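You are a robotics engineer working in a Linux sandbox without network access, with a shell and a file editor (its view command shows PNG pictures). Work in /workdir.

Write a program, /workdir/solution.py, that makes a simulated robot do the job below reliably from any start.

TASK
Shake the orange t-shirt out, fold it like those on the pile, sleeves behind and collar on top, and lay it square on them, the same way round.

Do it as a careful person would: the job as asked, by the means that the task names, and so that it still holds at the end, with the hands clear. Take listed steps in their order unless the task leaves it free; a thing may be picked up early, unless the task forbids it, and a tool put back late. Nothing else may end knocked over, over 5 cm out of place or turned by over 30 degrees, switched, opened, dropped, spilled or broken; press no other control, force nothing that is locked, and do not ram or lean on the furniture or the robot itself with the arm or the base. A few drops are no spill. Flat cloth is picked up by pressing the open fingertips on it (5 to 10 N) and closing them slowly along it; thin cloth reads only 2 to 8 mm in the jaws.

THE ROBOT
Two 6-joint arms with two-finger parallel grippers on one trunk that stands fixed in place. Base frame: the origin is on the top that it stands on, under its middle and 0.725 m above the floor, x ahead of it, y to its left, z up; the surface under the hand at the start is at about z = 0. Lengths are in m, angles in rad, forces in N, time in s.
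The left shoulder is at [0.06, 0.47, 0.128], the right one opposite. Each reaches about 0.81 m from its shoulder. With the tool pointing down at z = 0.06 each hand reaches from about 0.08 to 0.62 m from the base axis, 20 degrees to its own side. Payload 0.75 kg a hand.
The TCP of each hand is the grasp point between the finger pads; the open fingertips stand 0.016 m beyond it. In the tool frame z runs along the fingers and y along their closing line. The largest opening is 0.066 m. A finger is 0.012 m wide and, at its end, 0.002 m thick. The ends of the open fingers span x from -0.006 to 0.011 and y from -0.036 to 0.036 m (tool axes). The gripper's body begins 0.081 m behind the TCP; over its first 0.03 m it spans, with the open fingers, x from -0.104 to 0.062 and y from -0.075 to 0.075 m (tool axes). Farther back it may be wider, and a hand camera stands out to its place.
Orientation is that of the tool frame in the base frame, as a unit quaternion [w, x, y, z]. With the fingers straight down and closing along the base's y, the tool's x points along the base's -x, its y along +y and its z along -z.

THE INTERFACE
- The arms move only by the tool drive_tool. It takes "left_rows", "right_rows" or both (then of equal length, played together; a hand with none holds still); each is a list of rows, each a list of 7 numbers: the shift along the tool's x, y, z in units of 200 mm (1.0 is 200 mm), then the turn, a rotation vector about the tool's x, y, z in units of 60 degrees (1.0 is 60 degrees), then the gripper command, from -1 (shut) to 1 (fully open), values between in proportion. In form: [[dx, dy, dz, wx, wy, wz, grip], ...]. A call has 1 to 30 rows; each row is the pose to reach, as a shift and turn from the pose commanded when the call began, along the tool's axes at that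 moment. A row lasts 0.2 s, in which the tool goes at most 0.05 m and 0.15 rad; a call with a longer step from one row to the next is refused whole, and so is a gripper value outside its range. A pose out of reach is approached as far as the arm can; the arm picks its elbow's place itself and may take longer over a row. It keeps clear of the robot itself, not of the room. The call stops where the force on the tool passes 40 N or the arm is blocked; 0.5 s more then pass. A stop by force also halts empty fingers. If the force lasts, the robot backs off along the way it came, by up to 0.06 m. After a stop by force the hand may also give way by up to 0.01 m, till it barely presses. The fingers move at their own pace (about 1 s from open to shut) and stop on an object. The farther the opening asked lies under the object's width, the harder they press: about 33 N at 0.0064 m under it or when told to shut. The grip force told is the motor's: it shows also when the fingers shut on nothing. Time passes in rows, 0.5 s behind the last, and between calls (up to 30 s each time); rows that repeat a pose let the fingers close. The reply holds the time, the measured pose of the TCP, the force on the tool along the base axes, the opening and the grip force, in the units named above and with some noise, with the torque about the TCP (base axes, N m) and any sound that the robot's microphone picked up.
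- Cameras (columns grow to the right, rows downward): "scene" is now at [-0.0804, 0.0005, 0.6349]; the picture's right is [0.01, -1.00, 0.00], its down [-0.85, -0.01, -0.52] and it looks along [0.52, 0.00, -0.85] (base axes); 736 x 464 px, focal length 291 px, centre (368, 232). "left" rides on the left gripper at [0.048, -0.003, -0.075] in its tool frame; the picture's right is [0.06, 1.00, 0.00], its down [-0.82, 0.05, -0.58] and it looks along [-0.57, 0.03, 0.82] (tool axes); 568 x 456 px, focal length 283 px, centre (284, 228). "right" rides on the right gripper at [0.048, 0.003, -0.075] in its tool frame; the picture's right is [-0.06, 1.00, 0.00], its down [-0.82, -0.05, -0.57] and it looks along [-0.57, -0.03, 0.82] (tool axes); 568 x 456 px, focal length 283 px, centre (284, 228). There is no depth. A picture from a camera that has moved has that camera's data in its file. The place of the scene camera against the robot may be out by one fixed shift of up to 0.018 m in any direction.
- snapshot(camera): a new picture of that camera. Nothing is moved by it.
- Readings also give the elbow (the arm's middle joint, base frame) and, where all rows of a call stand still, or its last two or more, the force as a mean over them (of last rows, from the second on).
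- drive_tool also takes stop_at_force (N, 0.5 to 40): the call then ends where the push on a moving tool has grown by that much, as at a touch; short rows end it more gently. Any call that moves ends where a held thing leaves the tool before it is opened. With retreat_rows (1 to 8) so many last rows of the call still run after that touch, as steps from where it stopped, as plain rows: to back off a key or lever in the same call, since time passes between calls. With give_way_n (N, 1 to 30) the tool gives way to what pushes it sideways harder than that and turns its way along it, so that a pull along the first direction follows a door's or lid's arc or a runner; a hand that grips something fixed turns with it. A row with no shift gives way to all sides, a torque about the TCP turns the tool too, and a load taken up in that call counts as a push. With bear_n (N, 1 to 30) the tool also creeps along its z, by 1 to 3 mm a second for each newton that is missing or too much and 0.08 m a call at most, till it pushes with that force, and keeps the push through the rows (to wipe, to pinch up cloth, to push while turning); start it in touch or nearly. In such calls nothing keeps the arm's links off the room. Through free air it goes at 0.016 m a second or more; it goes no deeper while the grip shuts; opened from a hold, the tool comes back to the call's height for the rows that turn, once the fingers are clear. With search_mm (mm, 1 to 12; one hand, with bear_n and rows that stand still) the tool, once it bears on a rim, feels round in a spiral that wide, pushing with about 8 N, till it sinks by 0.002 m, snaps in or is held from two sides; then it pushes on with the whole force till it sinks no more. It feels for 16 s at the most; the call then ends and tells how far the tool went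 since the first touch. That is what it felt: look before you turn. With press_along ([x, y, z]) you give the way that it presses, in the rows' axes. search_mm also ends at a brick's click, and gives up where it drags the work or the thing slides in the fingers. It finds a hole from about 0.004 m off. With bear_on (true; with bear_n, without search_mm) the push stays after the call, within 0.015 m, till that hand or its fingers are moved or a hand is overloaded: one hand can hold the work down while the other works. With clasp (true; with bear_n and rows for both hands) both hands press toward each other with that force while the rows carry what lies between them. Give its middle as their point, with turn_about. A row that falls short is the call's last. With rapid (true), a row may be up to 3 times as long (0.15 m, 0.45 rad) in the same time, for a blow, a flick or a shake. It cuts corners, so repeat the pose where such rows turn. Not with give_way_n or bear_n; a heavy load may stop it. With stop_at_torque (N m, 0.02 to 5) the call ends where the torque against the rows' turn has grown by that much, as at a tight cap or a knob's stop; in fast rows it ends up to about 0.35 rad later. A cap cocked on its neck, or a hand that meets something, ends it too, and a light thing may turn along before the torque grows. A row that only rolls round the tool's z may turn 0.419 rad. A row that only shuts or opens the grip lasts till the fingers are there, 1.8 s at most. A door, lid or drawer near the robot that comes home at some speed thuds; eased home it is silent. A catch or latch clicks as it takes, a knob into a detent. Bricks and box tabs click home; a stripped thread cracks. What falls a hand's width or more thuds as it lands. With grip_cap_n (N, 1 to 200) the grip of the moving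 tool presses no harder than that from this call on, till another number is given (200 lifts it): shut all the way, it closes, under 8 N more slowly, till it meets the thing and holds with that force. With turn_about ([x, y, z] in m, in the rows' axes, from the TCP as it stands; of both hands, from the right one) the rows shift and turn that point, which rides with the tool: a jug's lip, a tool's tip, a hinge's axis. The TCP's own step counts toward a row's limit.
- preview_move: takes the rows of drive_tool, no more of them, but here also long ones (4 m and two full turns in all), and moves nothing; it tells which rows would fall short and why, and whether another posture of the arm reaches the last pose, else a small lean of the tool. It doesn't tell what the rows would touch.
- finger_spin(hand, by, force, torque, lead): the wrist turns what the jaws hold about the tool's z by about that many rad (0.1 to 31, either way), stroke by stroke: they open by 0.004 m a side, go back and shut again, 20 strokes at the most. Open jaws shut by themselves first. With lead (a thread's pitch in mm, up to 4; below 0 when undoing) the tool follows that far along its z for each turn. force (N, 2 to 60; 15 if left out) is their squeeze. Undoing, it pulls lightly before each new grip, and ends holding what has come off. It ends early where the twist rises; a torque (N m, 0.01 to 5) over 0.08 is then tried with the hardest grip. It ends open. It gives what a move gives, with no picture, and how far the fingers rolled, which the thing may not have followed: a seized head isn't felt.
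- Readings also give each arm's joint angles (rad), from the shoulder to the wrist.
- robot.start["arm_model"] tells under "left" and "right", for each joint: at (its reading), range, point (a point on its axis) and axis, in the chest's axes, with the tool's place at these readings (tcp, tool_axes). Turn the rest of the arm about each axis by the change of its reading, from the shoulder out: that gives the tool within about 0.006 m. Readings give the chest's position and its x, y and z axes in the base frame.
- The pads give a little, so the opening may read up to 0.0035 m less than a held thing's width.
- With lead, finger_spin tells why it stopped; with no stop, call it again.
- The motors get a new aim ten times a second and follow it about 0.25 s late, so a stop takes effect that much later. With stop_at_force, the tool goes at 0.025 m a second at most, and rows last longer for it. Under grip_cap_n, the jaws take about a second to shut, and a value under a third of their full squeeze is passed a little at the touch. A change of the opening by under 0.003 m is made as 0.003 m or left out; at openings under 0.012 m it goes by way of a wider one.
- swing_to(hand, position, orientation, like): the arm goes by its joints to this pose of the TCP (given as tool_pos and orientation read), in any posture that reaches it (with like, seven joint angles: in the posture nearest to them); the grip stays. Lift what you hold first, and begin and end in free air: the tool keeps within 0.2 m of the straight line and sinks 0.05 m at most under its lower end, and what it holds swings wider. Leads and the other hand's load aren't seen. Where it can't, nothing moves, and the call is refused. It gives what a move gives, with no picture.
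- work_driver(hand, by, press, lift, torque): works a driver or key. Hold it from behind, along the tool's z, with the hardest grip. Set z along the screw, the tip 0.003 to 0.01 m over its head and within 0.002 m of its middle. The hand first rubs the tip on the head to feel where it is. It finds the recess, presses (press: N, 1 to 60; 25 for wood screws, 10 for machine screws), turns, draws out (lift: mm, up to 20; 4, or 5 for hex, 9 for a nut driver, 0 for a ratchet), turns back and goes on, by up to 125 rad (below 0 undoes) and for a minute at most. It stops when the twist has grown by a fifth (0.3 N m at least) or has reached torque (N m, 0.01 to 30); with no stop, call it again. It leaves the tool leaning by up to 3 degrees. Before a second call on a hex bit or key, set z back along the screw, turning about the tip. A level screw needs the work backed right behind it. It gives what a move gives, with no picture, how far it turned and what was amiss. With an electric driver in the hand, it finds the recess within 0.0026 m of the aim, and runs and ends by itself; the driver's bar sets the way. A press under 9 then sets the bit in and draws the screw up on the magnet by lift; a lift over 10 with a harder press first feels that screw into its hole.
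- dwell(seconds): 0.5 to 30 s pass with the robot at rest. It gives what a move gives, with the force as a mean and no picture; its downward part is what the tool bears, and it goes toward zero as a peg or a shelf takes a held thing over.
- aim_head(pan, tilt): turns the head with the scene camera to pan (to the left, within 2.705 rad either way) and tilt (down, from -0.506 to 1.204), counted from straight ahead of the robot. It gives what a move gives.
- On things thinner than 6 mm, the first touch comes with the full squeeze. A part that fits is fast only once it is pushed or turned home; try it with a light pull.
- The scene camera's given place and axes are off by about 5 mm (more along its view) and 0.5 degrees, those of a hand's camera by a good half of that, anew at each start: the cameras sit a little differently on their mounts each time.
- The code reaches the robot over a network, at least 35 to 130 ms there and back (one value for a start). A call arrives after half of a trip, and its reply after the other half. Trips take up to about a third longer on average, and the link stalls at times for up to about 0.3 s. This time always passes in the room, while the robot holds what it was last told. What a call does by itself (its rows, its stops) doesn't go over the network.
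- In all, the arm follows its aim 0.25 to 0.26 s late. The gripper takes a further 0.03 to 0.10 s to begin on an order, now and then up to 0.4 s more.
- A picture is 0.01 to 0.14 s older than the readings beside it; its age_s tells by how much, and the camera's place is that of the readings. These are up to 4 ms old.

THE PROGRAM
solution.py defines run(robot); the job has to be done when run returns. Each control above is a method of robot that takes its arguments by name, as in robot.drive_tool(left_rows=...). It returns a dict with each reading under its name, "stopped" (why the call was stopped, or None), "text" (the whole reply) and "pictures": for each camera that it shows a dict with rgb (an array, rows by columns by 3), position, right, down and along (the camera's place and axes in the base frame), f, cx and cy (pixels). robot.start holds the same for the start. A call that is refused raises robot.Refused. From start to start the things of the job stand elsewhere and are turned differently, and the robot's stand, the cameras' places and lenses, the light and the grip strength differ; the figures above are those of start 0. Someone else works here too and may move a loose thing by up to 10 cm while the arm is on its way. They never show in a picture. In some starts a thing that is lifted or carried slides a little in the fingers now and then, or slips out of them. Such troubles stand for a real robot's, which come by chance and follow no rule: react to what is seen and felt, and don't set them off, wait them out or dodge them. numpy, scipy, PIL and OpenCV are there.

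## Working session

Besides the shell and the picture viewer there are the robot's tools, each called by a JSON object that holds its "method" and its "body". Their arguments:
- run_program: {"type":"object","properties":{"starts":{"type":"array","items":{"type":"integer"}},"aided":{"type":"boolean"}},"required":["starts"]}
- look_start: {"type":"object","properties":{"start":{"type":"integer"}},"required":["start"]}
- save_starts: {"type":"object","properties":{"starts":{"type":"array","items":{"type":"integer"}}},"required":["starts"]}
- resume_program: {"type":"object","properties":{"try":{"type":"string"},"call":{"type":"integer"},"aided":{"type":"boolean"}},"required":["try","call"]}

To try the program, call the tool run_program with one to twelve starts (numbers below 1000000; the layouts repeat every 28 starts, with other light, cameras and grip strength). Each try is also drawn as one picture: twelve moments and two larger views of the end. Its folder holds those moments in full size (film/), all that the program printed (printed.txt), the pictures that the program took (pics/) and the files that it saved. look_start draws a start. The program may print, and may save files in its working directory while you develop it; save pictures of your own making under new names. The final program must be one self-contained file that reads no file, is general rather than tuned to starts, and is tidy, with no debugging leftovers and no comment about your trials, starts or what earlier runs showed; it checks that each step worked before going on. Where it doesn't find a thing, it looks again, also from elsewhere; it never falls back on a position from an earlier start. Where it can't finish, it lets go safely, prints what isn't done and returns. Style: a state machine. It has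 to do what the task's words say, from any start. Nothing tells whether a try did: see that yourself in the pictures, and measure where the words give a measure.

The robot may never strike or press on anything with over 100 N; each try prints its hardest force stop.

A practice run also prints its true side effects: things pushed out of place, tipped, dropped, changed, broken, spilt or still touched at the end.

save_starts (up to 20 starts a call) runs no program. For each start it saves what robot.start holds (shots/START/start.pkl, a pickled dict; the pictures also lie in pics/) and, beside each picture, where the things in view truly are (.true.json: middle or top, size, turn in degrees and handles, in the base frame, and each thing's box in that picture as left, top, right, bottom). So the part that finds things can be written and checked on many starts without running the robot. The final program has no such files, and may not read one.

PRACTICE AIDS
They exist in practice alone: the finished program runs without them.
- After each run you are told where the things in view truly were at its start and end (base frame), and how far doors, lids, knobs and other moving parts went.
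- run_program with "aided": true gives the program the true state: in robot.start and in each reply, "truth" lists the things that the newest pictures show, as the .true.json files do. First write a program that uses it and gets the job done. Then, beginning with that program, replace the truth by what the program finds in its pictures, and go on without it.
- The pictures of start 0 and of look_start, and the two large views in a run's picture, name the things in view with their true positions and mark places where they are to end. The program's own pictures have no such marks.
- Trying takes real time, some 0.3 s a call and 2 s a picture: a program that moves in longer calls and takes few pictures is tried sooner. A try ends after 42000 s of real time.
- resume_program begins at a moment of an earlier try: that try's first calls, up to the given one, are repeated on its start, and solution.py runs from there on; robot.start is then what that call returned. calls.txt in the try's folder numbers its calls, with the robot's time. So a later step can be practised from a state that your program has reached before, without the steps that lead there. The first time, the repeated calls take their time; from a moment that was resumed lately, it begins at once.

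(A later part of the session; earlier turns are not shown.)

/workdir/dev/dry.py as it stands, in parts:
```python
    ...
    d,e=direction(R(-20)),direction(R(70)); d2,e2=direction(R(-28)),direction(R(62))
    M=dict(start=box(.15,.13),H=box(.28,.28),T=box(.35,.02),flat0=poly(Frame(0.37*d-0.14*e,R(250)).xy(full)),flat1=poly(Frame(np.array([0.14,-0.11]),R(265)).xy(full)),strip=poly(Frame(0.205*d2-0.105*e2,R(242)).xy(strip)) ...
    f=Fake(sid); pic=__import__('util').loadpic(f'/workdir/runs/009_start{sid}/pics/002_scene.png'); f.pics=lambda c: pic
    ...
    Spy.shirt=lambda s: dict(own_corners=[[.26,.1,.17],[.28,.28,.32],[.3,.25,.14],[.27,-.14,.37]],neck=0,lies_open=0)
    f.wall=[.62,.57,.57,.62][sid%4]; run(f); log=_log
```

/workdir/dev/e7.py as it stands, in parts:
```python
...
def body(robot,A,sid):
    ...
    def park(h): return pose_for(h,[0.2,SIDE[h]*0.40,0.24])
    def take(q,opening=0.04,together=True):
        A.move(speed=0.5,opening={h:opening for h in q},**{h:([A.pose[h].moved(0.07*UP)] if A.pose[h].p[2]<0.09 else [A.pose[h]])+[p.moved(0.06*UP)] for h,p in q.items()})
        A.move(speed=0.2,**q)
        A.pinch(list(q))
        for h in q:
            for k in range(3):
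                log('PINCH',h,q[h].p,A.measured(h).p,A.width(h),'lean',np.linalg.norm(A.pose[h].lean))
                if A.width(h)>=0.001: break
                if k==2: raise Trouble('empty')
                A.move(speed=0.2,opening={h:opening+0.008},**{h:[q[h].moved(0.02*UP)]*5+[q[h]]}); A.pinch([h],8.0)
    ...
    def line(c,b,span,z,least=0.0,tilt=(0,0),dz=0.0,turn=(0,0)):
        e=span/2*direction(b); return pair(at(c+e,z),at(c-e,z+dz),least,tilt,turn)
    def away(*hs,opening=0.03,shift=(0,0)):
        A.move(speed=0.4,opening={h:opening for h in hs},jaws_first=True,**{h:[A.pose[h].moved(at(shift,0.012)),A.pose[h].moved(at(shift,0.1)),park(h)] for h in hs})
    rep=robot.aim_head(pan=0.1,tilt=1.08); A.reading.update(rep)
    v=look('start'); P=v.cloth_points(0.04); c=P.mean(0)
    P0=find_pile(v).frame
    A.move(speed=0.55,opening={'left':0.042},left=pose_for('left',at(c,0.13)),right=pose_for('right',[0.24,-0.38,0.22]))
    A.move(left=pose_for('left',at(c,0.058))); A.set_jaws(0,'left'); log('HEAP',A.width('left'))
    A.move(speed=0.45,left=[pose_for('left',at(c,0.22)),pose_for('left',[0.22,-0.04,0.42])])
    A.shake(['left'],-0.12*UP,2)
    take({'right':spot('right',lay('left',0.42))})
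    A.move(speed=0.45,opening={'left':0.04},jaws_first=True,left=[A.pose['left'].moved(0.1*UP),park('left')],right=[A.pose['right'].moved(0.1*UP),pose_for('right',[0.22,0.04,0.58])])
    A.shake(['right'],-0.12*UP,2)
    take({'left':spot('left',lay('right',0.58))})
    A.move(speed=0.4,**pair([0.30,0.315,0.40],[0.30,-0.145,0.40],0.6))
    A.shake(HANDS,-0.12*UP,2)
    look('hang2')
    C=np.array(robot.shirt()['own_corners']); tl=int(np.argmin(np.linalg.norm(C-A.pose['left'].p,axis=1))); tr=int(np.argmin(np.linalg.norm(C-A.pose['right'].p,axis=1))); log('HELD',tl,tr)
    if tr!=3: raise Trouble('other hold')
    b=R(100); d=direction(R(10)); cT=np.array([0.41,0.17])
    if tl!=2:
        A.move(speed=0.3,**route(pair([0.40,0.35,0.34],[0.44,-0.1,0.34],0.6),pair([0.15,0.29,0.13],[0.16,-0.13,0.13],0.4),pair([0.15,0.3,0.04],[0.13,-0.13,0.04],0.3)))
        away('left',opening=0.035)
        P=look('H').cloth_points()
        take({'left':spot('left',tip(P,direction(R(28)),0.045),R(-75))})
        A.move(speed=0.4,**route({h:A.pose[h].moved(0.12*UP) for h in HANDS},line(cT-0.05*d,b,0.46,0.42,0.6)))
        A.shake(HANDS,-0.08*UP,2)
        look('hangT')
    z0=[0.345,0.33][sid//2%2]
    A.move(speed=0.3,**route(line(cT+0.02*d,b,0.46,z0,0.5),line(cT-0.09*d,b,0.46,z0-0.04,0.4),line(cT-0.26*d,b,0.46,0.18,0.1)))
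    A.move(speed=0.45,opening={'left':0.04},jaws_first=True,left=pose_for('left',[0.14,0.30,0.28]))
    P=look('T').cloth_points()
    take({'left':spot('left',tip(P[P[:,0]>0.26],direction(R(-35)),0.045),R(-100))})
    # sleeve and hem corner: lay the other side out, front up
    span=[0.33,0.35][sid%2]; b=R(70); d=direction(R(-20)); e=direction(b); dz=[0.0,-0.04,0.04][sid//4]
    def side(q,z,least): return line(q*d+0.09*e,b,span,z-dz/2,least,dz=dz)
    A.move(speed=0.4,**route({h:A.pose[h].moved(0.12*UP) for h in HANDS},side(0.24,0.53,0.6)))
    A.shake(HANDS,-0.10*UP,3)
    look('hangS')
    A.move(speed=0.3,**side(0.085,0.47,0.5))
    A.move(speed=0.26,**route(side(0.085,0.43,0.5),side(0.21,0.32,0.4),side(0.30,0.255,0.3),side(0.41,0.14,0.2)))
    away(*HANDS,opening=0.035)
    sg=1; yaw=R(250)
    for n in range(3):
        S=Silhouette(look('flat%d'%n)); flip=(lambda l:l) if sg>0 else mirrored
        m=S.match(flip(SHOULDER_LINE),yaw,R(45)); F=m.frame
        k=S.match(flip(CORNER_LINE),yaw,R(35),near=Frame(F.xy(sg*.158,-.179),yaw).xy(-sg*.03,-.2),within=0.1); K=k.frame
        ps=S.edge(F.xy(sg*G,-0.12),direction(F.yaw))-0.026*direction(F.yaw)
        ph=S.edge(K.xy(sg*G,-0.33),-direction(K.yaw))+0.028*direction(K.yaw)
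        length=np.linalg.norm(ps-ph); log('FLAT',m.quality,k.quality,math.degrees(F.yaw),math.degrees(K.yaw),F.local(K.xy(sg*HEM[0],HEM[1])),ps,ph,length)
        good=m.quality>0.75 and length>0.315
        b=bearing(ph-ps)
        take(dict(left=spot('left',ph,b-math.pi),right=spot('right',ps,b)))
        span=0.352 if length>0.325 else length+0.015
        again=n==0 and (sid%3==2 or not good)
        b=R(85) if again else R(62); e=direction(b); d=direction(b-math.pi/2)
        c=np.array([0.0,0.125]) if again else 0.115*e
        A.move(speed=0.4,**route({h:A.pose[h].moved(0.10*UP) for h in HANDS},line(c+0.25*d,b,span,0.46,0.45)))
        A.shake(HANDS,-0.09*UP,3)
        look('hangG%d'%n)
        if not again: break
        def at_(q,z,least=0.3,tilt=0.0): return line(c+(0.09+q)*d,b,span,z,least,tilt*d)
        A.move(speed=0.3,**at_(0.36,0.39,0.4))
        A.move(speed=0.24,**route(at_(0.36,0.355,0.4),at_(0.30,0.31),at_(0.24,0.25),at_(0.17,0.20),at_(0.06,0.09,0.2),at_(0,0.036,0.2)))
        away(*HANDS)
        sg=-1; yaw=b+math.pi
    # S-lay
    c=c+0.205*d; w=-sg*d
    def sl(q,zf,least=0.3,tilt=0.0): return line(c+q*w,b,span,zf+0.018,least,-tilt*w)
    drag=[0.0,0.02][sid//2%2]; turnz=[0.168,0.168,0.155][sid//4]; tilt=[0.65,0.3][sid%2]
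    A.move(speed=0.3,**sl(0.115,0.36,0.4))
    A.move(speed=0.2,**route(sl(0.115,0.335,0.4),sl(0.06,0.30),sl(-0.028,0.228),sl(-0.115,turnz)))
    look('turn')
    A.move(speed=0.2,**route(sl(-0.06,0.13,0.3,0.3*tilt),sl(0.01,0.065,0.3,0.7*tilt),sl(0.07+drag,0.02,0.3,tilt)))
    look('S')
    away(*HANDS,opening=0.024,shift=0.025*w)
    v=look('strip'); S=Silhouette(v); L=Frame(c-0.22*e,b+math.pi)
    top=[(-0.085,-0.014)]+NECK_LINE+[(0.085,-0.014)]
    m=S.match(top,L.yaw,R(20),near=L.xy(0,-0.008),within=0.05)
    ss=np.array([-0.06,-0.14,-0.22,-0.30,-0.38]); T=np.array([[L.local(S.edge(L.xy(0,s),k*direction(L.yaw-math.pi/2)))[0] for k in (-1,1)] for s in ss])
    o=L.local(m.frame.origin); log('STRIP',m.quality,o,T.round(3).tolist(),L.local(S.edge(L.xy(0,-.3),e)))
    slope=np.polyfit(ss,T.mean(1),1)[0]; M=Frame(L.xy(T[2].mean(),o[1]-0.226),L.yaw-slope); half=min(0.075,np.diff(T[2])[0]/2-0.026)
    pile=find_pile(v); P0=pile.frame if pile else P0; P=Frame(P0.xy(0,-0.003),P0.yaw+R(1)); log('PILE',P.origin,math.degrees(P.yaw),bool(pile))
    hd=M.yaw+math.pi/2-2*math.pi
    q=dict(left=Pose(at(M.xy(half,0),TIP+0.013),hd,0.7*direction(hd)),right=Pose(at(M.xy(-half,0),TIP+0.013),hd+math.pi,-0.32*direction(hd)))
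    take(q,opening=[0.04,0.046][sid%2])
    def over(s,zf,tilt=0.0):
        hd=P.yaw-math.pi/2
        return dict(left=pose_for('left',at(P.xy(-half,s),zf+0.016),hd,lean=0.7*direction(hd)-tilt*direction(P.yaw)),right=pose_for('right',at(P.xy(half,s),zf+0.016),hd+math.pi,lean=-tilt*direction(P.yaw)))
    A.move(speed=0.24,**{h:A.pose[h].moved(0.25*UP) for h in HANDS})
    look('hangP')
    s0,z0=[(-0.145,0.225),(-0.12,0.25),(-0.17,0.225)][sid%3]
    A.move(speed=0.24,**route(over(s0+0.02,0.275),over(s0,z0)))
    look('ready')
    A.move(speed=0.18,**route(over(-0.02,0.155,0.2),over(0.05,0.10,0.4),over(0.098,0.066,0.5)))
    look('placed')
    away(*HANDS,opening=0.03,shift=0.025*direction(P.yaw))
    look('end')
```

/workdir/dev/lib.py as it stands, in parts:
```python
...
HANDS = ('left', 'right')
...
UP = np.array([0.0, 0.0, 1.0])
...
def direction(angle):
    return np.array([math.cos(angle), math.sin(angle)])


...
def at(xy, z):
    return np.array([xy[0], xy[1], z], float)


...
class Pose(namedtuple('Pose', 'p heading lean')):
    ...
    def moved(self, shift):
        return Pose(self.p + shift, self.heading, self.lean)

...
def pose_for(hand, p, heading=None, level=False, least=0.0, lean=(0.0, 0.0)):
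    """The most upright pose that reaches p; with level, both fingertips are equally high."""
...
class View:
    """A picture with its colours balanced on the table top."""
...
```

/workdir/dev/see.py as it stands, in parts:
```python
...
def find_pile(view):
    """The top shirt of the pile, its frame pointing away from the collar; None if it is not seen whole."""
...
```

```bash
cd /workdir/dev; python - <<'E'
s=open('e7.py').read()
s=s.replace('''    def take(q,opening=0.04,together=True):''','''    def up(h,dz,shift=(0,0)): q=A.pose[h]; return pose_for(h,q.p+at(shift,dz),q.heading,lean=q.lean)
    def take(q,opening=0.04,together=True):''')
s=s.replace("[A.pose[h].moved(at(shift,0.012)),A.pose[h].moved(at(shift,0.1)),park(h)]","[up(h,0.012,shift),up(h,0.1,shift),park(h)]")
s=s.replace("{h:A.pose[h].moved(0.25*UP) for h in HANDS}","{h:up(h,0.25) for h in HANDS}")
s=s.replace("{h:A.pose[h].moved(0.12*UP) for h in HANDS}","{h:up(h,0.12) for h in HANDS}").replace("{h:A.pose[h].moved(0.10*UP) for h in HANDS}","{h:up(h,0.1) for h in HANDS}")
s=s.replace("right=[A.pose['right'].moved(0.1*UP),","right=[up('right',0.1),")
s=s.replace("else 0.115*e","else 0.10*e").replace("c=c+0.205*d","c=c+0.213*d")
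s=s.replace("    def sl(q,zf,least=0.3,tilt=0.0): return line(c+q*w,b,span,zf+0.018,least,-tilt*w)\n","""    def sl(q,zf,least=0.3,tilt=0.0):
        o=line(c+q*w,b,span,zf+0.018,least+0.2*tilt,-tilt*w)
        if sg>0 and tilt: o['left']=line(c+q*w,b,span,zf+0.018,0.1,-0.3*tilt*w)['left']
        return o
""")
s=s.replace("tilt=[0.65,0.3]","tilt=[0.6,0.3]")
s=s.replace("lean=0.7*direction(hd)-tilt*direction(P.yaw))","lean=0.8*direction(hd)-0.4*tilt*direction(P.yaw))")
open('e7.py','w').write(s)
s=open('dry.py').read()
s=s.replace("f.wall=[.62,.57,.57,.62][sid%4];","f.wall=find_pile(View(pic)).frame.origin@[.707,-.707]+.188;").replace("0.205*d2-0.105*e2","0.213*d2-0.12*e2")
open('dry.py','w').write(s)
E
(cat lib.py see.py fitting.py harness.py ids.py e7.py) > ../solution.py; python dry.py 0 1 2 3 4 5 6 7 8 9 10 11 | grep -v '^     '
```

```text
===== 0
  call 3 {'right wall': 0.018} {'left': [0.15, 0.13, 0.13], 'right': [0.24, -0.38, 0.22]}
  call 58 {'right post': 0.019} {'left': [0.2, 0.4, 0.24], 'right': [0.2, -0.4, 0.24]}
  call 67 {'hands': 0.011} {'left': [0.5, -0.02, 0.09], 'right': [0.59, -0.11, 0.09]}
===== 1
  call 3 {'right wall': 0.01} {'left': [0.15, 0.13, 0.13], 'right': [0.24, -0.38, 0.22]}
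  call 65 {'hands': 0.015} {'left': [0.35, -0.1, 0.27], 'right': [0.44, -0.19, 0.27]}
  call 67 {'hands': 0.015} {'left': [0.5, 0.05, 0.09], 'right': [0.59, -0.04, 0.09]}
===== 2
  call 54 {'left base': 0.02, 'right post': 0.025} {'left': [0.1, 0.29, 0.04], 'right': [0.07, -0.06, 0.04]}
  call 55 {'left base': 0.02, 'right post': 0.025} {'left': [0.2, 0.4, 0.24], 'right': [0.2, -0.4, 0.24]}
  call 77 {'hands': 0.011} {'left': [0.5, -0.01, 0.09], 'right': [0.59, -0.1, 0.09]}
===== 3
  call 67 {'hands': 0.011} {'left': [0.5, -0.02, 0.09], 'right': [0.59, -0.1, 0.09]}
===== 4
  call 58 {'right post': 0.019} {'left': [0.2, 0.4, 0.24], 'right': [0.2, -0.4, 0.24]}
  call 67 {'hands': 0.011} {'left': [0.5, -0.01, 0.09], 'right': [0.59, -0.1, 0.09]}
===== 5
  call 3 {'right wall': 0.004} {'left': [0.15, 0.13, 0.13], 'right': [0.24, -0.38, 0.22]}
  call 43 {'left pitchmax': 0.03} {'left': [0.17, 0.22, 0.49], 'right': [0.05, -0.11, 0.45]}
  call 54 {'left base': 0.02, 'right post': 0.025} {'left': [0.1, 0.29, 0.04], 'right': [0.07, -0.06, 0.04]}
  call 55 {'left base': 0.02, 'right post': 0.025} {'left': [0.2, 0.4, 0.24], 'right': [0.2, -0.4, 0.24]}
  call 75 {'hands': 0.022} {'left': [0.31, -0.14, 0.25], 'right': [0.41, -0.23, 0.24]}
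  call 77 {'hands': 0.017} {'left': [0.49, 0.05, 0.09], 'right': [0.59, -0.04, 0.09]}
===== 6
  call 3 {'right wall': -0.005} {'left': [0.15, 0.13, 0.13], 'right': [0.24, -0.38, 0.22]}
  call 56 {'right post': 0.023} {'left': [0.24, 0.19, 0.04], 'right': [0.07, -0.12, 0.04]}
  call 58 {'right post': 0.003} {'left': [0.2, 0.4, 0.24], 'right': [0.2, -0.4, 0.24]}
  call 65 {'hands': 0.024} {'left': [0.3, -0.15, 0.25], 'right': [0.39, -0.24, 0.25]}
  call 67 {'hands': 0.012} {'left': [0.47, 0.02, 0.09], 'right': [0.56, -0.07, 0.09]}
===== 7
  call 3 {'right wall': -0.002} {'left': [0.15, 0.13, 0.13], 'right': [0.24, -0.38, 0.22]}
  call 43 {'left pitchmax': 0.03} {'left': [0.17, 0.22, 0.49], 'right': [0.05, -0.11, 0.45]}
  call 65 {'hands': 0.013} {'left': [0.35, -0.1, 0.27], 'right': [0.44, -0.19, 0.27]}
  call 67 {'hands': 0.013} {'left': [0.5, 0.06, 0.09], 'right': [0.59, -0.03, 0.09]}
===== 8
  call 54 {'left base': 0.02, 'right post': 0.025} {'left': [0.1, 0.29, 0.04], 'right': [0.07, -0.06, 0.04]}
  call 55 {'left base': 0.02, 'right post': 0.025} {'left': [0.2, 0.4, 0.24], 'right': [0.2, -0.4, 0.24]}
  call 77 {'hands': 0.011} {'left': [0.5, -0.02, 0.09], 'right': [0.59, -0.11, 0.09]}
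===== 9
  call 67 {'hands': 0.011} {'left': [0.5, -0.02, 0.09], 'right': [0.59, -0.11, 0.09]}
===== 10
  call 3 {'right wall': 0.01} {'left': [0.15, 0.13, 0.13], 'right': [0.24, -0.38, 0.22]}
  call 56 {'right post': 0.023} {'left': [0.24, 0.19, 0.04], 'right': [0.07, -0.12, 0.04]}
  call 58 {'right post': 0.003} {'left': [0.2, 0.4, 0.24], 'right': [0.2, -0.4, 0.24]}
  call 65 {'hands': 0.013} {'left': [0.35, -0.1, 0.27], 'right': [0.44, -0.19, 0.27]}
  call 67 {'hands': 0.013} {'left': [0.5, 0.05, 0.09], 'right': [0.59, -0.04, 0.09]}
===== 11
  call 3 {'right wall': 0.0} {'left': [0.15, 0.13, 0.13], 'right': [0.24, -0.38, 0.22]}
  call 54 {'left base': 0.02, 'right post': 0.025} {'left': [0.1, 0.29, 0.04], 'right': [0.07, -0.06, 0.04]}
  call 55 {'left base': 0.02, 'right post': 0.025} {'left': [0.2, 0.4, 0.24], 'right': [0.2, -0.4, 0.24]}
  call 75 {'hands': 0.016} {'left': [0.31, -0.13, 0.24], 'right': [0.4, -0.23, 0.24]}
  call 77 {'hands': 0.015} {'left': [0.5, 0.05, 0.09], 'right': [0.59, -0.04, 0.09]}
```

```bash
cd /workdir/dev; python - <<'E'
s=open('e7.py').read()
s=s.replace("hd+math.pi,lean=-tilt*direction(P.yaw))","hd+math.pi,lean=-tilt*direction(P.yaw)-0.16*direction(hd))")
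s=s.replace("    c=c+0.213*d; w=-sg*d\n","    c=c+(0.213+0.01*(sid//2%2)*sg)*d; w=-sg*d\n").replace("shift=0.025*w","shift=0.018*w")
s=s.replace("side(0.085,0.47,0.5)","side(0.085,0.47,0.65)").replace("side(0.085,0.43,0.5)","side(0.085,0.43,0.6)")
open('e7.py','w').write(s)
E
(cat lib.py see.py fitting.py harness.py ids.py e7.py) > ../solution.py; python dry.py 0 1 2 3 4 5 6 7 8 9 10 11 | grep -v '^     \|call 3 \|left base'
```

```text
===== 0
  call 67 {'hands': 0.022} {'left': [0.5, -0.02, 0.09], 'right': [0.59, -0.11, 0.09]}
===== 1
===== 2
  call 77 {'hands': 0.022} {'left': [0.5, -0.01, 0.09], 'right': [0.59, -0.1, 0.09]}
===== 3
  call 67 {'hands': 0.022} {'left': [0.5, -0.02, 0.09], 'right': [0.59, -0.1, 0.09]}
===== 4
  call 67 {'hands': 0.022} {'left': [0.5, -0.01, 0.09], 'right': [0.59, -0.1, 0.09]}
===== 5
===== 6
  call 58 {'right post': 0.017} {'left': [0.2, 0.4, 0.24], 'right': [0.2, -0.4, 0.24]}
  call 67 {'hands': 0.024} {'left': [0.47, 0.02, 0.09], 'right': [0.56, -0.07, 0.09]}
===== 7
===== 8
  call 77 {'hands': 0.022} {'left': [0.5, -0.02, 0.09], 'right': [0.59, -0.11, 0.09]}
===== 9
  call 67 {'hands': 0.022} {'left': [0.5, -0.02, 0.09], 'right': [0.59, -0.11, 0.09]}
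===== 10
  call 58 {'right post': 0.017} {'left': [0.2, 0.4, 0.24], 'right': [0.2, -0.4, 0.24]}
===== 11
```

{"method": "run_program", "body": {"starts": [0,1,2,3,4,5,6,7,8,9,10,11], "aided": true}}

```text
start 0: the program ran to its end; ended at 139 s after 70 calls; force stops 0; side effects: none; picture: runs/013_start0/film.png
truly, at the start (base frame, m): orange t-shirt middle [0.147, 0.124, 0.03], its own corners (two of the hem, then the upper outer ends) [[0.174, 0.148, 0.002], [0.219, 0.11, 0.002], [0.197, 0.145, 0.023], [0.129, 0.094, 0.001]], the middle of its top edge [0.184, 0.062, 0.003], 21% lying open
truly, at the end (base frame, m): orange t-shirt middle [0.199, -0.054, 0.016], its own corners (two of the hem, then the upper outer ends) [[0.373, 0.093, 0.012], [0.212, 0.11, 0.007], [0.16, -0.169, 0.001], [0.178, -0.051, 0.007]], the middle of its top edge [0.202, -0.105, 0.032], 36% lying open; folded teal t-shirt middle [0.48, -0.131, 0.031], turned 136.0 degrees
trouble the cloth is not where its outline says

start 1: the program ran to its end; ended at 64 s after 38 calls; force stops 1, the hardest at 40 N; side effects: guest tee is still touched; picture: runs/013_start1/film.png
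truly, at the start (base frame, m): orange t-shirt middle [0.129, 0.221, 0.03], its own corners (two of the hem, then the upper outer ends) [[0.161, 0.238, 0.002], [0.197, 0.191, 0.002], [0.182, 0.231, 0.023], [0.105, 0.196, 0.001]], the middle of its top edge [0.152, 0.152, 0.003], 21% lying open
truly, at the end (base frame, m): orange t-shirt middle [0.205, 0.094, 0.026], its own corners (two of the hem, then the upper outer ends) [[0.419, 0.017, 0.002], [0.301, 0.305, 0.013], [0.149, 0.304, 0.004], [0.203, -0.122, 0.161]], the middle of its top edge [0.225, 0.07, 0.006], 61% lying open; folded teal t-shirt middle [0.48, -0.06, 0.031], turned 136.0 degrees; folded blue t-shirt middle [0.484, -0.061, 0.01], turned 134.0 degrees
trouble stopped in row 7 (right hand): the force on the tool passed its limit at 40 N (the readings are from after the stop); the commanded pose is now the measured one

start 2: the program ran to its end; ended at 165 s after 80 calls; force stops 0; side effects: none; picture: runs/013_start2/film.png
truly, at the start (base frame, m): orange t-shirt middle [0.116, 0.174, 0.03], its own corners (two of the hem, then the upper outer ends) [[0.144, 0.197, 0.002], [0.188, 0.158, 0.002], [0.166, 0.194, 0.023], [0.097, 0.145, 0.001]], the middle of its top edge [0.151, 0.112, 0.003], 21% lying open
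truly, at the end (base frame, m): orange t-shirt middle [0.446, -0.153, 0.045], its own corners (two of the hem, then the upper outer ends) [[0.589, -0.164, 0.007], [0.4, -0.065, 0.041], [0.258, -0.115, 0.006], [0.378, -0.195, 0.037]], the middle of its top edge [0.41, -0.293, 0.032], 42% lying open; folded teal t-shirt middle [0.48, -0.131, 0.031], turned 136.0 degrees

start 3: the program ran to its end; ended at 148 s after 70 calls; force stops 0; side effects: none; picture: runs/013_start3/film.png
truly, at the start (base frame, m): orange t-shirt middle [0.11, 0.153, 0.03], its own corners (two of the hem, then the upper outer ends) [[0.143, 0.17, 0.002], [0.178, 0.123, 0.002], [0.164, 0.162, 0.023], [0.087, 0.129, 0.001]], the middle of its top edge [0.132, 0.085, 0.003], 21% lying open
truly, at the end (base frame, m): orange t-shirt middle [0.203, -0.058, 0.013], its own corners (two of the hem, then the upper outer ends) [[0.348, 0.11, 0.003], [0.287, 0.095, 0.002], [0.163, -0.138, 0.001], [0.137, -0.111, 0.023]], the middle of its top edge [0.229, -0.085, 0.024], 38% lying open; folded teal t-shirt middle [0.48, -0.131, 0.031], turned 136.0 degrees
trouble the cloth is not where its outline says

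start 4: the program ran to its end; ended at 61 s after 38 calls; force stops 1, the hardest at 56 N; side effects: guest tee is still touched; picture: runs/013_start4/film.png
truly, at the start (base frame, m): orange t-shirt middle [0.207, 0.193, 0.03], its own corners (two of the hem, then the upper outer ends) [[0.237, 0.215, 0.002], [0.278, 0.173, 0.002], [0.259, 0.21, 0.023], [0.187, 0.165, 0.001]], the middle of its top edge [0.239, 0.129, 0.003], 21% lying open
truly, at the end (base frame, m): orange t-shirt middle [0.192, 0.076, 0.032], its own corners (two of the hem, then the upper outer ends) [[0.382, 0.001, 0.002], [0.278, 0.289, 0.003], [0.157, 0.274, 0.001], [0.187, -0.128, 0.156]], the middle of its top edge [0.214, 0.044, 0.011], 54% lying open; folded teal t-shirt middle [0.48, -0.131, 0.031], turned 136.0 degrees; folded blue t-shirt middle [0.484, -0.132, 0.01], turned 134.0 degrees
trouble stopped in row 6 (right hand): the force on the tool passed its limit at 56 N (the readings are from after the stop) (hand on the other arm); the commanded pose is now the measured one

start 5: the program ran to its end; ended at 63 s after 38 calls; force stops 1, the hardest at 98 N; side effects: guest tee is still touched; picture: runs/013_start5/film.png
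truly, at the start (base frame, m): orange t-shirt middle [0.163, 0.157, 0.03], its own corners (two of the hem, then the upper outer ends) [[0.197, 0.17, 0.002], [0.227, 0.119, 0.002], [0.218, 0.16, 0.023], [0.137, 0.135, 0.001]], the middle of its top edge [0.178, 0.086, 0.003], 21% lying open
truly, at the end (base frame, m): orange t-shirt middle [0.2, 0.088, 0.028], its own corners (two of the hem, then the upper outer ends) [[0.401, 0.014, 0.002], [0.284, 0.295, 0.011], [0.151, 0.299, 0.001], [0.2, -0.113, 0.163]], the middle of its top edge [0.217, 0.072, 0.006], 55% lying open; folded teal t-shirt middle [0.48, -0.06, 0.031], turned 136.0 degrees; folded blue t-shirt middle [0.484, -0.061, 0.01], turned 134.0 degrees
trouble stopped in row 6 (left hand): the force on the tool passed its limit at 98 N (the readings are from after the stop) (hand on the other arm); the commanded pose is now the measured one

start 6: the program ran to its end; ended at 69 s after 38 calls; force stops 1, the hardest at 54 N; side effects: guest tee is still touched; picture: runs/013_start6/film.png
truly, at the start (base frame, m): orange t-shirt middle [0.111, 0.254, 0.03], its own corners (two of the hem, then the upper outer ends) [[0.145, 0.269, 0.002], [0.178, 0.22, 0.002], [0.166, 0.26, 0.023], [0.087, 0.231, 0.001]], the middle of its top edge [0.13, 0.184, 0.003], 21% lying open
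truly, at the end (base frame, m): orange t-shirt middle [0.206, 0.095, 0.025], its own corners (two of the hem, then the upper outer ends) [[0.409, 0.02, 0.002], [0.293, 0.303, 0.015], [0.113, 0.297, 0.009], [0.206, -0.123, 0.16]], the middle of its top edge [0.218, 0.067, 0.006], 58% lying open; folded teal t-shirt middle [0.445, -0.095, 0.031], turned 136.0 degrees; folded blue t-shirt middle [0.448, -0.097, 0.01], turned 134.0 degrees
trouble stopped in row 6 (left hand): the force on the tool passed its limit at 54 N (the readings are from after the stop); the commanded pose is now the measured one

start 7: the program ran to its end; ended at 79 s after 38 calls; force stops 1, the hardest at 44 N; side effects: guest tee is still touched; picture: runs/013_start7/film.png
truly, at the start (base frame, m): orange t-shirt middle [0.164, 0.262, 0.03], its own corners (two of the hem, then the upper outer ends) [[0.201, 0.265, 0.002], [0.215, 0.208, 0.002], [0.217, 0.249, 0.023], [0.133, 0.248, 0.001]], the middle of its top edge [0.158, 0.19, 0.003], 21% lying open
truly, at the end (base frame, m): orange t-shirt middle [0.227, 0.028, 0.032], its own corners (two of the hem, then the upper outer ends) [[0.42, 0.003, 0.002], [0.276, 0.255, 0.002], [0.133, 0.213, 0.001], [0.242, -0.152, 0.167]], the middle of its top edge [0.252, 0.006, 0.012], 54% lying open; folded teal t-shirt middle [0.48, -0.06, 0.031], turned 136.0 degrees; folded blue t-shirt middle [0.484, -0.061, 0.01], turned 134.0 degrees
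trouble stopped in row 7 (left hand): the force on the tool passed its limit at 44 N (the readings are from after the stop) (hand on the other arm); the commanded pose is now the measured one

start 8: the program ran to its end; ended at 134 s after 61 calls; force stops 0; side effects: none; picture: runs/013_start8/film.png
truly, at the start (base frame, m): orange t-shirt middle [0.129, 0.133, 0.03], its own corners (two of the hem, then the upper outer ends) [[0.165, 0.135, 0.002], [0.178, 0.077, 0.002], [0.181, 0.119, 0.023], [0.097, 0.12, 0.001]], the middle of its top edge [0.121, 0.061, 0.003], 21% lying open
truly, at the end (base frame, m): orange t-shirt middle [0.203, -0.048, 0.018], its own corners (two of the hem, then the upper outer ends) [[0.343, 0.099, 0.004], [0.215, 0.144, 0.007], [0.177, -0.143, 0.001], [0.19, -0.1, 0.008]], the middle of its top edge [0.206, -0.088, 0.044], 37% lying open; folded teal t-shirt middle [0.48, -0.131, 0.031], turned 136.0 degrees
trouble the cloth is not where its outline says

start 9: the program ran to its end; ended at 156 s after 70 calls; force stops 0; side effects: none; picture: runs/013_start9/film.png
truly, at the start (base frame, m): orange t-shirt middle [0.126, 0.233, 0.03], its own corners (two of the hem, then the upper outer ends) [[0.163, 0.235, 0.002], [0.175, 0.178, 0.002], [0.179, 0.219, 0.023], [0.094, 0.221, 0.001]], the middle of its top edge [0.118, 0.162, 0.003], 21% lying open
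truly, at the end (base frame, m): orange t-shirt middle [0.211, -0.059, 0.013], its own corners (two of the hem, then the upper outer ends) [[0.35, 0.129, 0.002], [0.312, 0.084, 0.001], [0.171, -0.203, 0.002], [0.182, -0.115, 0.015]], the middle of its top edge [0.205, -0.1, 0.029], 34% lying open; folded teal t-shirt middle [0.48, -0.131, 0.031], turned 136.0 degrees
trouble the cloth is not where its outline says

start 10: the program ran to its end; ended at 50 s after 29 calls; force stops 1, the hardest at 69 N; side effects: guest tee is still touched; picture: runs/013_start10/film.png
truly, at the start (base frame, m): orange t-shirt middle [0.136, 0.215, 0.03], its own corners (two of the hem, then the upper outer ends) [[0.168, 0.232, 0.002], [0.203, 0.185, 0.002], [0.19, 0.225, 0.023], [0.112, 0.19, 0.001]], the middle of its top edge [0.158, 0.147, 0.003], 21% lying open
truly, at the end (base frame, m): orange t-shirt middle [0.208, 0.052, 0.029], its own corners (two of the hem, then the upper outer ends) [[0.428, 0.013, 0.002], [0.258, 0.27, 0.005], [0.115, 0.247, 0.005], [0.208, -0.128, 0.161]], the middle of its top edge [0.232, 0.033, 0.006], 56% lying open; folded teal t-shirt middle [0.48, -0.06, 0.031], turned 136.0 degrees; folded blue t-shirt middle [0.484, -0.061, 0.01], turned 134.0 degrees
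trouble stopped in row 6 (right hand): the force on the tool passed its limit at 69 N (the readings are from after the stop) (hand on the other arm); the commanded pose is now the measured one

start 11: the program ran to its end; ended at 161 s after 70 calls; force stops 0; side effects: none; picture: runs/013_start11/film.png
truly, at the start (base frame, m): orange t-shirt middle [0.133, 0.211, 0.03], its own corners (two of the hem, then the upper outer ends) [[0.163, 0.232, 0.002], [0.204, 0.19, 0.002], [0.185, 0.227, 0.023], [0.113, 0.184, 0.001]], the middle of its top edge [0.164, 0.146, 0.003], 21% lying open
truly, at the end (base frame, m): orange t-shirt middle [0.216, -0.048, 0.017], its own corners (two of the hem, then the upper outer ends) [[0.364, 0.101, 0.002], [0.335, 0.083, 0.002], [0.233, -0.196, 0.002], [0.19, -0.081, 0.015]], the middle of its top edge [0.165, -0.146, 0.053], 35% lying open
trouble the cloth is not where its outline says
```

```bash
cd /workdir/runs; for s in 5 4 1 10; do echo == $s; tail -7 013_start$s/log.txt | cut -c1-330; done; grep -h 'OFF' 013_start*/log.txt | cut -c1-300 | head -20; cd ../dev; python sh.py 013 T,trouble 5,4,1,10 raw; cp o.png o1.png
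```

```text
== 5
  #35 t=61.0 (2895s) n=3 rapid | l [0.136, 0.306, 0.273] F[-0.7, 4.7, -5.4] w0.0403 
LOOK T
  #36 snap scene [[0.399, 0.015, 0.002], [0.285, 0.295, 0.011], [0.153, 0.301, 0.001], [0.201, -0.109, 0.164]] [0.216, 0.073, 0.006] 0.54
  #37 t=62.8 (2964s) n=6 rapid | l [0.218, 0.082, 0.175] F[4.5, -9.9, 1.6] w0.0403 stopped in row 6 (left hand): the force on the tool passed its limit at 98 N (the readings are from after the stop) (hand on the other arm); the commanded pose is now the measured one
OFF clock: 62.8 left_tool_pos: [0.2183, 0.082, 0.1748] left_orientation: [0.051, 0.667, 0.74, -0.077] left_force: [4.5, -9.9, 1.6] left_moment: [-0.14, 0.02, -0.07] left_width: 0.0403 left_grasp_force: 0.1 left_joint angles: [1.134, 0.11, 0.0, 1.623, 0.106, 1.257, -0.356] left_elbow: [0.0988, 0.386, 0.4199] left hand out of reac
TROUBLE stopped in row 6 (left hand): the force on the tool passed its limit at 98 N (the readings are from after the stop) (hand on the other arm); the commanded pose is now the measured one
  #38 snap scene [[0.401, 0.014, 0.002], [0.284, 0.295, 0.011], [0.151, 0.299, 0.001], [0.2, -0.113, 0.163]] [0.217, 0.072, 0.006] 0.55
== 4
  #35 t=58.5 (2848s) n=3 rapid | l [0.134, 0.303, 0.276] F[0.1, 3.6, -3.7] w0.0403 
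LOOK T
  #36 snap scene [[0.381, 0.001, 0.002], [0.278, 0.289, 0.003], [0.157, 0.275, 0.001], [0.185, -0.12, 0.159]] [0.209, 0.044, 0.008] 0.54
  #37 t=60.5 (2938s) n=6 rapid | l [0.241, 0.008, 0.135] F[5.5, -10.9, 1.0] w0.0403 stopped in row 6 (right hand): the force on the tool passed its limit at 56 N (the readings are from after the stop) (hand on the other arm); the commanded pose is now the measured one
OFF clock: 60.5 left_tool_pos: [0.2406, 0.0078, 0.1348] left_orientation: [0.056, 0.705, 0.703, -0.073] left_force: [5.5, -10.9, 1.0] left_moment: [-0.15, -0.02, -0.1] left_width: 0.0403 left_grasp_force: 0.1 left_joint angles: [1.161, 0.389, 0.0, 1.353, 0.099, 1.243, -0.438] left_elbow: [0.128, 0.3149, 0.3829] left hand out of 
TROUBLE stopped in row 6 (right hand): the force on the tool passed its limit at 56 N (the readings are from after the stop) (hand on the other arm); the commanded pose is now the measured one
  #38 snap scene [[0.382, 0.001, 0.002], [0.278, 0.289, 0.003], [0.157, 0.274, 0.001], [0.187, -0.128, 0.156]] [0.215, 0.044, 0.011] 0.54
== 1
  #35 t=62.2 (2947s) n=3 rapid | l [0.136, 0.306, 0.275] F[-0.4, 4.2, -5.7] w0.0399 
LOOK T
  #36 snap scene [[0.419, 0.017, 0.002], [0.301, 0.305, 0.013], [0.149, 0.304, 0.004], [0.203, -0.121, 0.161]] [0.225, 0.07, 0.006] 0.61
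  #37 t=64.1 (3043s) n=7 rapid | l [0.226, 0.061, 0.165] F[5.0, -8.7, 1.0] w0.0399 stopped in row 7 (right hand): the force on the tool passed its limit at 40 N (the readings are from after the stop); the commanded pose is now the measured one
OFF clock: 64.1 left_tool_pos: [0.2264, 0.0607, 0.1646] left_orientation: [0.063, 0.671, 0.732, -0.098] left_force: [5.0, -8.7, 1.0] left_moment: [-0.12, 0.03, -0.07] left_width: 0.0399 left_grasp_force: 0.1 left_joint angles: [1.124, 0.166, 0.0, 1.59, 0.145, 1.199, -0.401] left_elbow: [0.1071, 0.372, 0.4142] right_tool_pos: [0.
TROUBLE stopped in row 7 (right hand): the force on the tool passed its limit at 40 N (the readings are from after the stop); the commanded pose is now the measured one
  #38 snap scene [[0.419, 0.017, 0.002], [0.301, 0.305, 0.013], [0.149, 0.304, 0.004], [0.203, -0.123, 0.161]] [0.225, 0.07, 0.006] 0.61
== 10
  #26 t=47.7 (2365s) n=3 rapid | l [0.142, 0.307, 0.276] F[-0.2, 2.7, -4.8] w0.0398 
LOOK T
  #27 snap scene [[0.392, 0.003, 0.002], [0.282, 0.29, 0.005], [0.139, 0.302, 0.001], [0.198, -0.113, 0.164]] [0.197, 0.065, 0.006] 0.58
  #28 t=49.7 (2423s) n=6 rapid | l [0.261, -0.01, 0.14] F[1.7, -0.1, 1.2] w0.0398 stopped in row 6 (right hand): the force on the tool passed its limit at 69 N (the readings are from after the stop) (hand on the other arm); the commanded pose is now the measured one
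OFF clock: 49.7 left_tool_pos: [0.2613, -0.0104, 0.1404] left_orientation: [0.089, 0.708, 0.692, -0.113] left_force: [1.7, -0.1, 1.2] left_moment: [-1.4, -0.35, -0.3] left_width: 0.0398 left_grasp_force: 0.0 left_joint angles: [1.114, 0.417, 0.0, 1.307, 0.171, 1.18, -0.527] left_elbow: [0.1379, 0.312, 0.3781] right_tool_pos: [0.
TROUBLE stopped in row 6 (right hand): the force on the tool passed its limit at 69 N (the readings are from after the stop) (hand on the other arm); the commanded pose is now the measured one
  #29 snap scene [[0.428, 0.013, 0.002], [0.258, 0.27, 0.005], [0.115, 0.247, 0.005], [0.208, -0.128, 0.161]] [0.232, 0.033, 0.006] 0.57
OFF clock: 26.0 left_tool_pos: [0.2004, 0.3998, 0.2414] left_orientation: [0.006, 0.229, 0.973, 0.001] left_force: [2.5, -2.8, 4.9] left_moment: [0.13, 0.07, 0.07] left_width: 0.0398 left_grasp_force: 0.1 left_joint angles: [0.471, -0.679, 0.0, 2.108, -0.005, 1.703, 0.007] left_elbow: [-0.067, 0.533
OFF clock: 64.1 left_tool_pos: [0.2264, 0.0607, 0.1646] left_orientation: [0.063, 0.671, 0.732, -0.098] left_force: [5.0, -8.7, 1.0] left_moment: [-0.12, 0.03, -0.07] left_width: 0.0399 left_grasp_force: 0.1 left_joint angles: [1.124, 0.166, 0.0, 1.59, 0.145, 1.199, -0.401] left_elbow: [0.1071, 0.37
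OFF clock: 26.5 left_tool_pos: [0.2032, 0.4008, 0.2417] left_orientation: [0.005, 0.23, 0.973, 0.006] left_force: [3.5, -2.5, 4.1] left_moment: [0.1, 0.04, 0.12] left_width: 0.04 left_grasp_force: 0.1 left_joint angles: [0.468, -0.67, 0.0, 2.103, -0.014, 1.703, 0.002] left_elbow: [-0.0641, 0.533, 0.
OFF clock: 28.8 left_tool_pos: [0.2026, 0.4011, 0.2412] left_orientation: [0.004, 0.23, 0.973, 0.006] left_force: [2.6, -3.1, 4.5] left_moment: [0.11, 0.02, 0.11] left_width: 0.04 left_grasp_force: 0.0 left_joint angles: [0.468, -0.67, 0.0, 2.105, -0.014, 1.702, 0.0] left_elbow: [-0.0648, 0.5329, 0.
OFF clock: 49.7 left_tool_pos: [0.2613, -0.0104, 0.1404] left_orientation: [0.089, 0.708, 0.692, -0.113] left_force: [1.7, -0.1, 1.2] left_moment: [-1.4, -0.35, -0.3] left_width: 0.0398 left_grasp_force: 0.0 left_joint angles: [1.114, 0.417, 0.0, 1.307, 0.171, 1.18, -0.527] left_elbow: [0.1379, 0.31
OFF clock: 36.0 left_tool_pos: [0.2016, 0.3991, 0.2416] left_orientation: [0.003, 0.231, 0.973, 0.003] left_force: [2.7, -2.4, 3.6] left_moment: [0.09, 0.03, 0.05] left_width: 0.0398 left_grasp_force: 0.0 left_joint angles: [0.473, -0.67, 0.0, 2.103, -0.007, 1.705, 0.007] left_elbow: [-0.0639, 0.534
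OFF clock: 23.1 left_tool_pos: [0.2013, 0.399, 0.2419] left_orientation: [0.002, 0.232, 0.973, 0.0] left_force: [3.4, -3.5, 4.5] left_moment: [0.12, 0.05, 0.12] left_width: 0.0396 left_grasp_force: 0.0 left_joint angles: [0.468, -0.67, 0.0, 2.103, -0.002, 1.707, 0.0] left_elbow: [-0.0648, 0.533, 0.4
OFF clock: 21.8 left_tool_pos: [0.2005, 0.3983, 0.24] left_orientation: [0.006, 0.23, 0.973, 0.006] left_force: [3.0, -2.4, 3.3] left_moment: [-0.01, -0.11, 0.13] left_width: 0.0395 left_grasp_force: 0.1 left_joint angles: [0.489, -0.675, 0.0, 2.11, -0.014, 1.698, 0.023] left_elbow: [-0.064, 0.536, 
OFF clock: 24.1 left_tool_pos: [0.2001, 0.3987, 0.2397] left_orientation: [0.006, 0.23, 0.973, 0.006] left_force: [2.6, -3.5, 2.4] left_moment: [-0.02, -0.13, 0.14] left_width: 0.0395 left_grasp_force: 0.1 left_joint angles: [0.487, -0.677, 0.0, 2.114, -0.014, 1.698, 0.021] left_elbow: [-0.0652, 0.5
OFF clock: 60.5 left_tool_pos: [0.2406, 0.0078, 0.1348] left_orientation: [0.056, 0.705, 0.703, -0.073] left_force: [5.5, -10.9, 1.0] left_moment: [-0.15, -0.02, -0.1] left_width: 0.0403 left_grasp_force: 0.1 left_joint angles: [1.161, 0.389, 0.0, 1.353, 0.099, 1.243, -0.438] left_elbow: [0.128, 0.3
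OFF clock: 26.6 left_tool_pos: [0.2024, 0.4001, 0.2403] left_orientation: [0.003, 0.229, 0.973, -0.002] left_force: [3.6, -2.5, 3.8] left_moment: [0.1, -0.07, 0.11] left_width: 0.0395 left_grasp_force: 0.0 left_joint angles: [0.454, -0.672, 0.0, 2.108, 0.002, 1.698, -0.009] left_elbow: [-0.0658, 0.5
OFF clock: 62.8 left_tool_pos: [0.2183, 0.082, 0.1748] left_orientation: [0.051, 0.667, 0.74, -0.077] left_force: [4.5, -9.9, 1.6] left_moment: [-0.14, 0.02, -0.07] left_width: 0.0403 left_grasp_force: 0.1 left_joint angles: [1.134, 0.11, 0.0, 1.623, 0.106, 1.257, -0.356] left_elbow: [0.0988, 0.386,
OFF clock: 68.8 left_tool_pos: [0.2145, 0.0824, 0.1777] left_orientation: [0.054, 0.66, 0.744, -0.089] left_force: [5.7, -8.3, 2.1] left_moment: [-0.09, 0.03, -0.08] left_width: 0.0403 left_grasp_force: 0.0 left_joint angles: [1.134, 0.093, 0.0, 1.641, 0.127, 1.241, -0.349] left_elbow: [0.097, 0.391
OFF clock: 31.2 left_tool_pos: [0.1999, 0.397, 0.2425] left_orientation: [0.001, 0.232, 0.973, 0.001] left_force: [2.2, -4.2, 4.4] left_moment: [0.13, 0.11, 0.12] left_width: 0.04 left_grasp_force: 0.1 left_joint angles: [0.483, -0.668, 0.0, 2.1, -0.002, 1.71, 0.014] left_elbow: [-0.063, 0.535, 0.39
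OFF clock: 78.9 left_tool_pos: [0.3135, -0.0746, 0.1209] left_orientation: [0.156, 0.713, 0.661, -0.173] left_force: [6.0, -6.7, 1.3] left_moment: [-0.81, -0.24, -0.21] left_width: 0.0403 left_grasp_force: 0.0 left_joint angles: [1.049, 0.637, 0.0, 1.051, 0.298, 1.08, -0.688] left_elbow: [0.1731, 0.
OFF clock: 32.8 left_tool_pos: [0.2002, 0.3967, 0.242] left_orientation: [0.005, 0.229, 0.973, 0.005] left_force: [3.6, -2.9, 4.0] left_moment: [0.11, 0.1, 0.13] left_width: 0.0405 left_grasp_force: 0.1 left_joint angles: [0.497, -0.672, 0.0, 2.103, -0.012, 1.705, 0.031] left_elbow: [-0.063, 0.5372,
OFF clock: 55.9 left_tool_pos: [0.1517, 0.3059, 0.0437] left_orientation: [0.108, 0.712, 0.687, -0.101] left_force: [1.8, -1.2, 3.9] left_moment: [0.07, 0.0, 0.08] left_width: 0.0033 left_grasp_force: 21.0 left_joint angles: [0.86, -0.522, 0.0, 2.749, 0.291, 0.707, -0.951] left_elbow: [-0.0041, 0.54
OFF clock: 76.1 left_tool_pos: [0.1109, 0.3538, 0.1833] left_orientation: [0.041, 0.642, 0.765, -0.028] left_force: [4.1, -2.3, 4.2] left_moment: [0.05, 0.11, -0.14] left_width: 0.0024 left_grasp_force: 7.6 left_joint angles: [1.134, -0.876, 0.0, 2.393, 0.016, 1.527, -0.264] left_elbow: [-0.0208, 0.
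OFF clock: 102.6 left_tool_pos: [0.34, 0.1723, 0.023] left_orientation: [0.0, 0.791, 0.612, 0.006] left_force: [2.6, -0.8, 3.8] left_moment: [0.03, 0.06, -0.06] left_width: 0.0399 left_grasp_force: 0.0 left_joint angles: [0.822, 0.351, 0.0, 1.81, -0.014, 0.981, -0.995] left_elbow: [0.168, 0.3541, 0.
```

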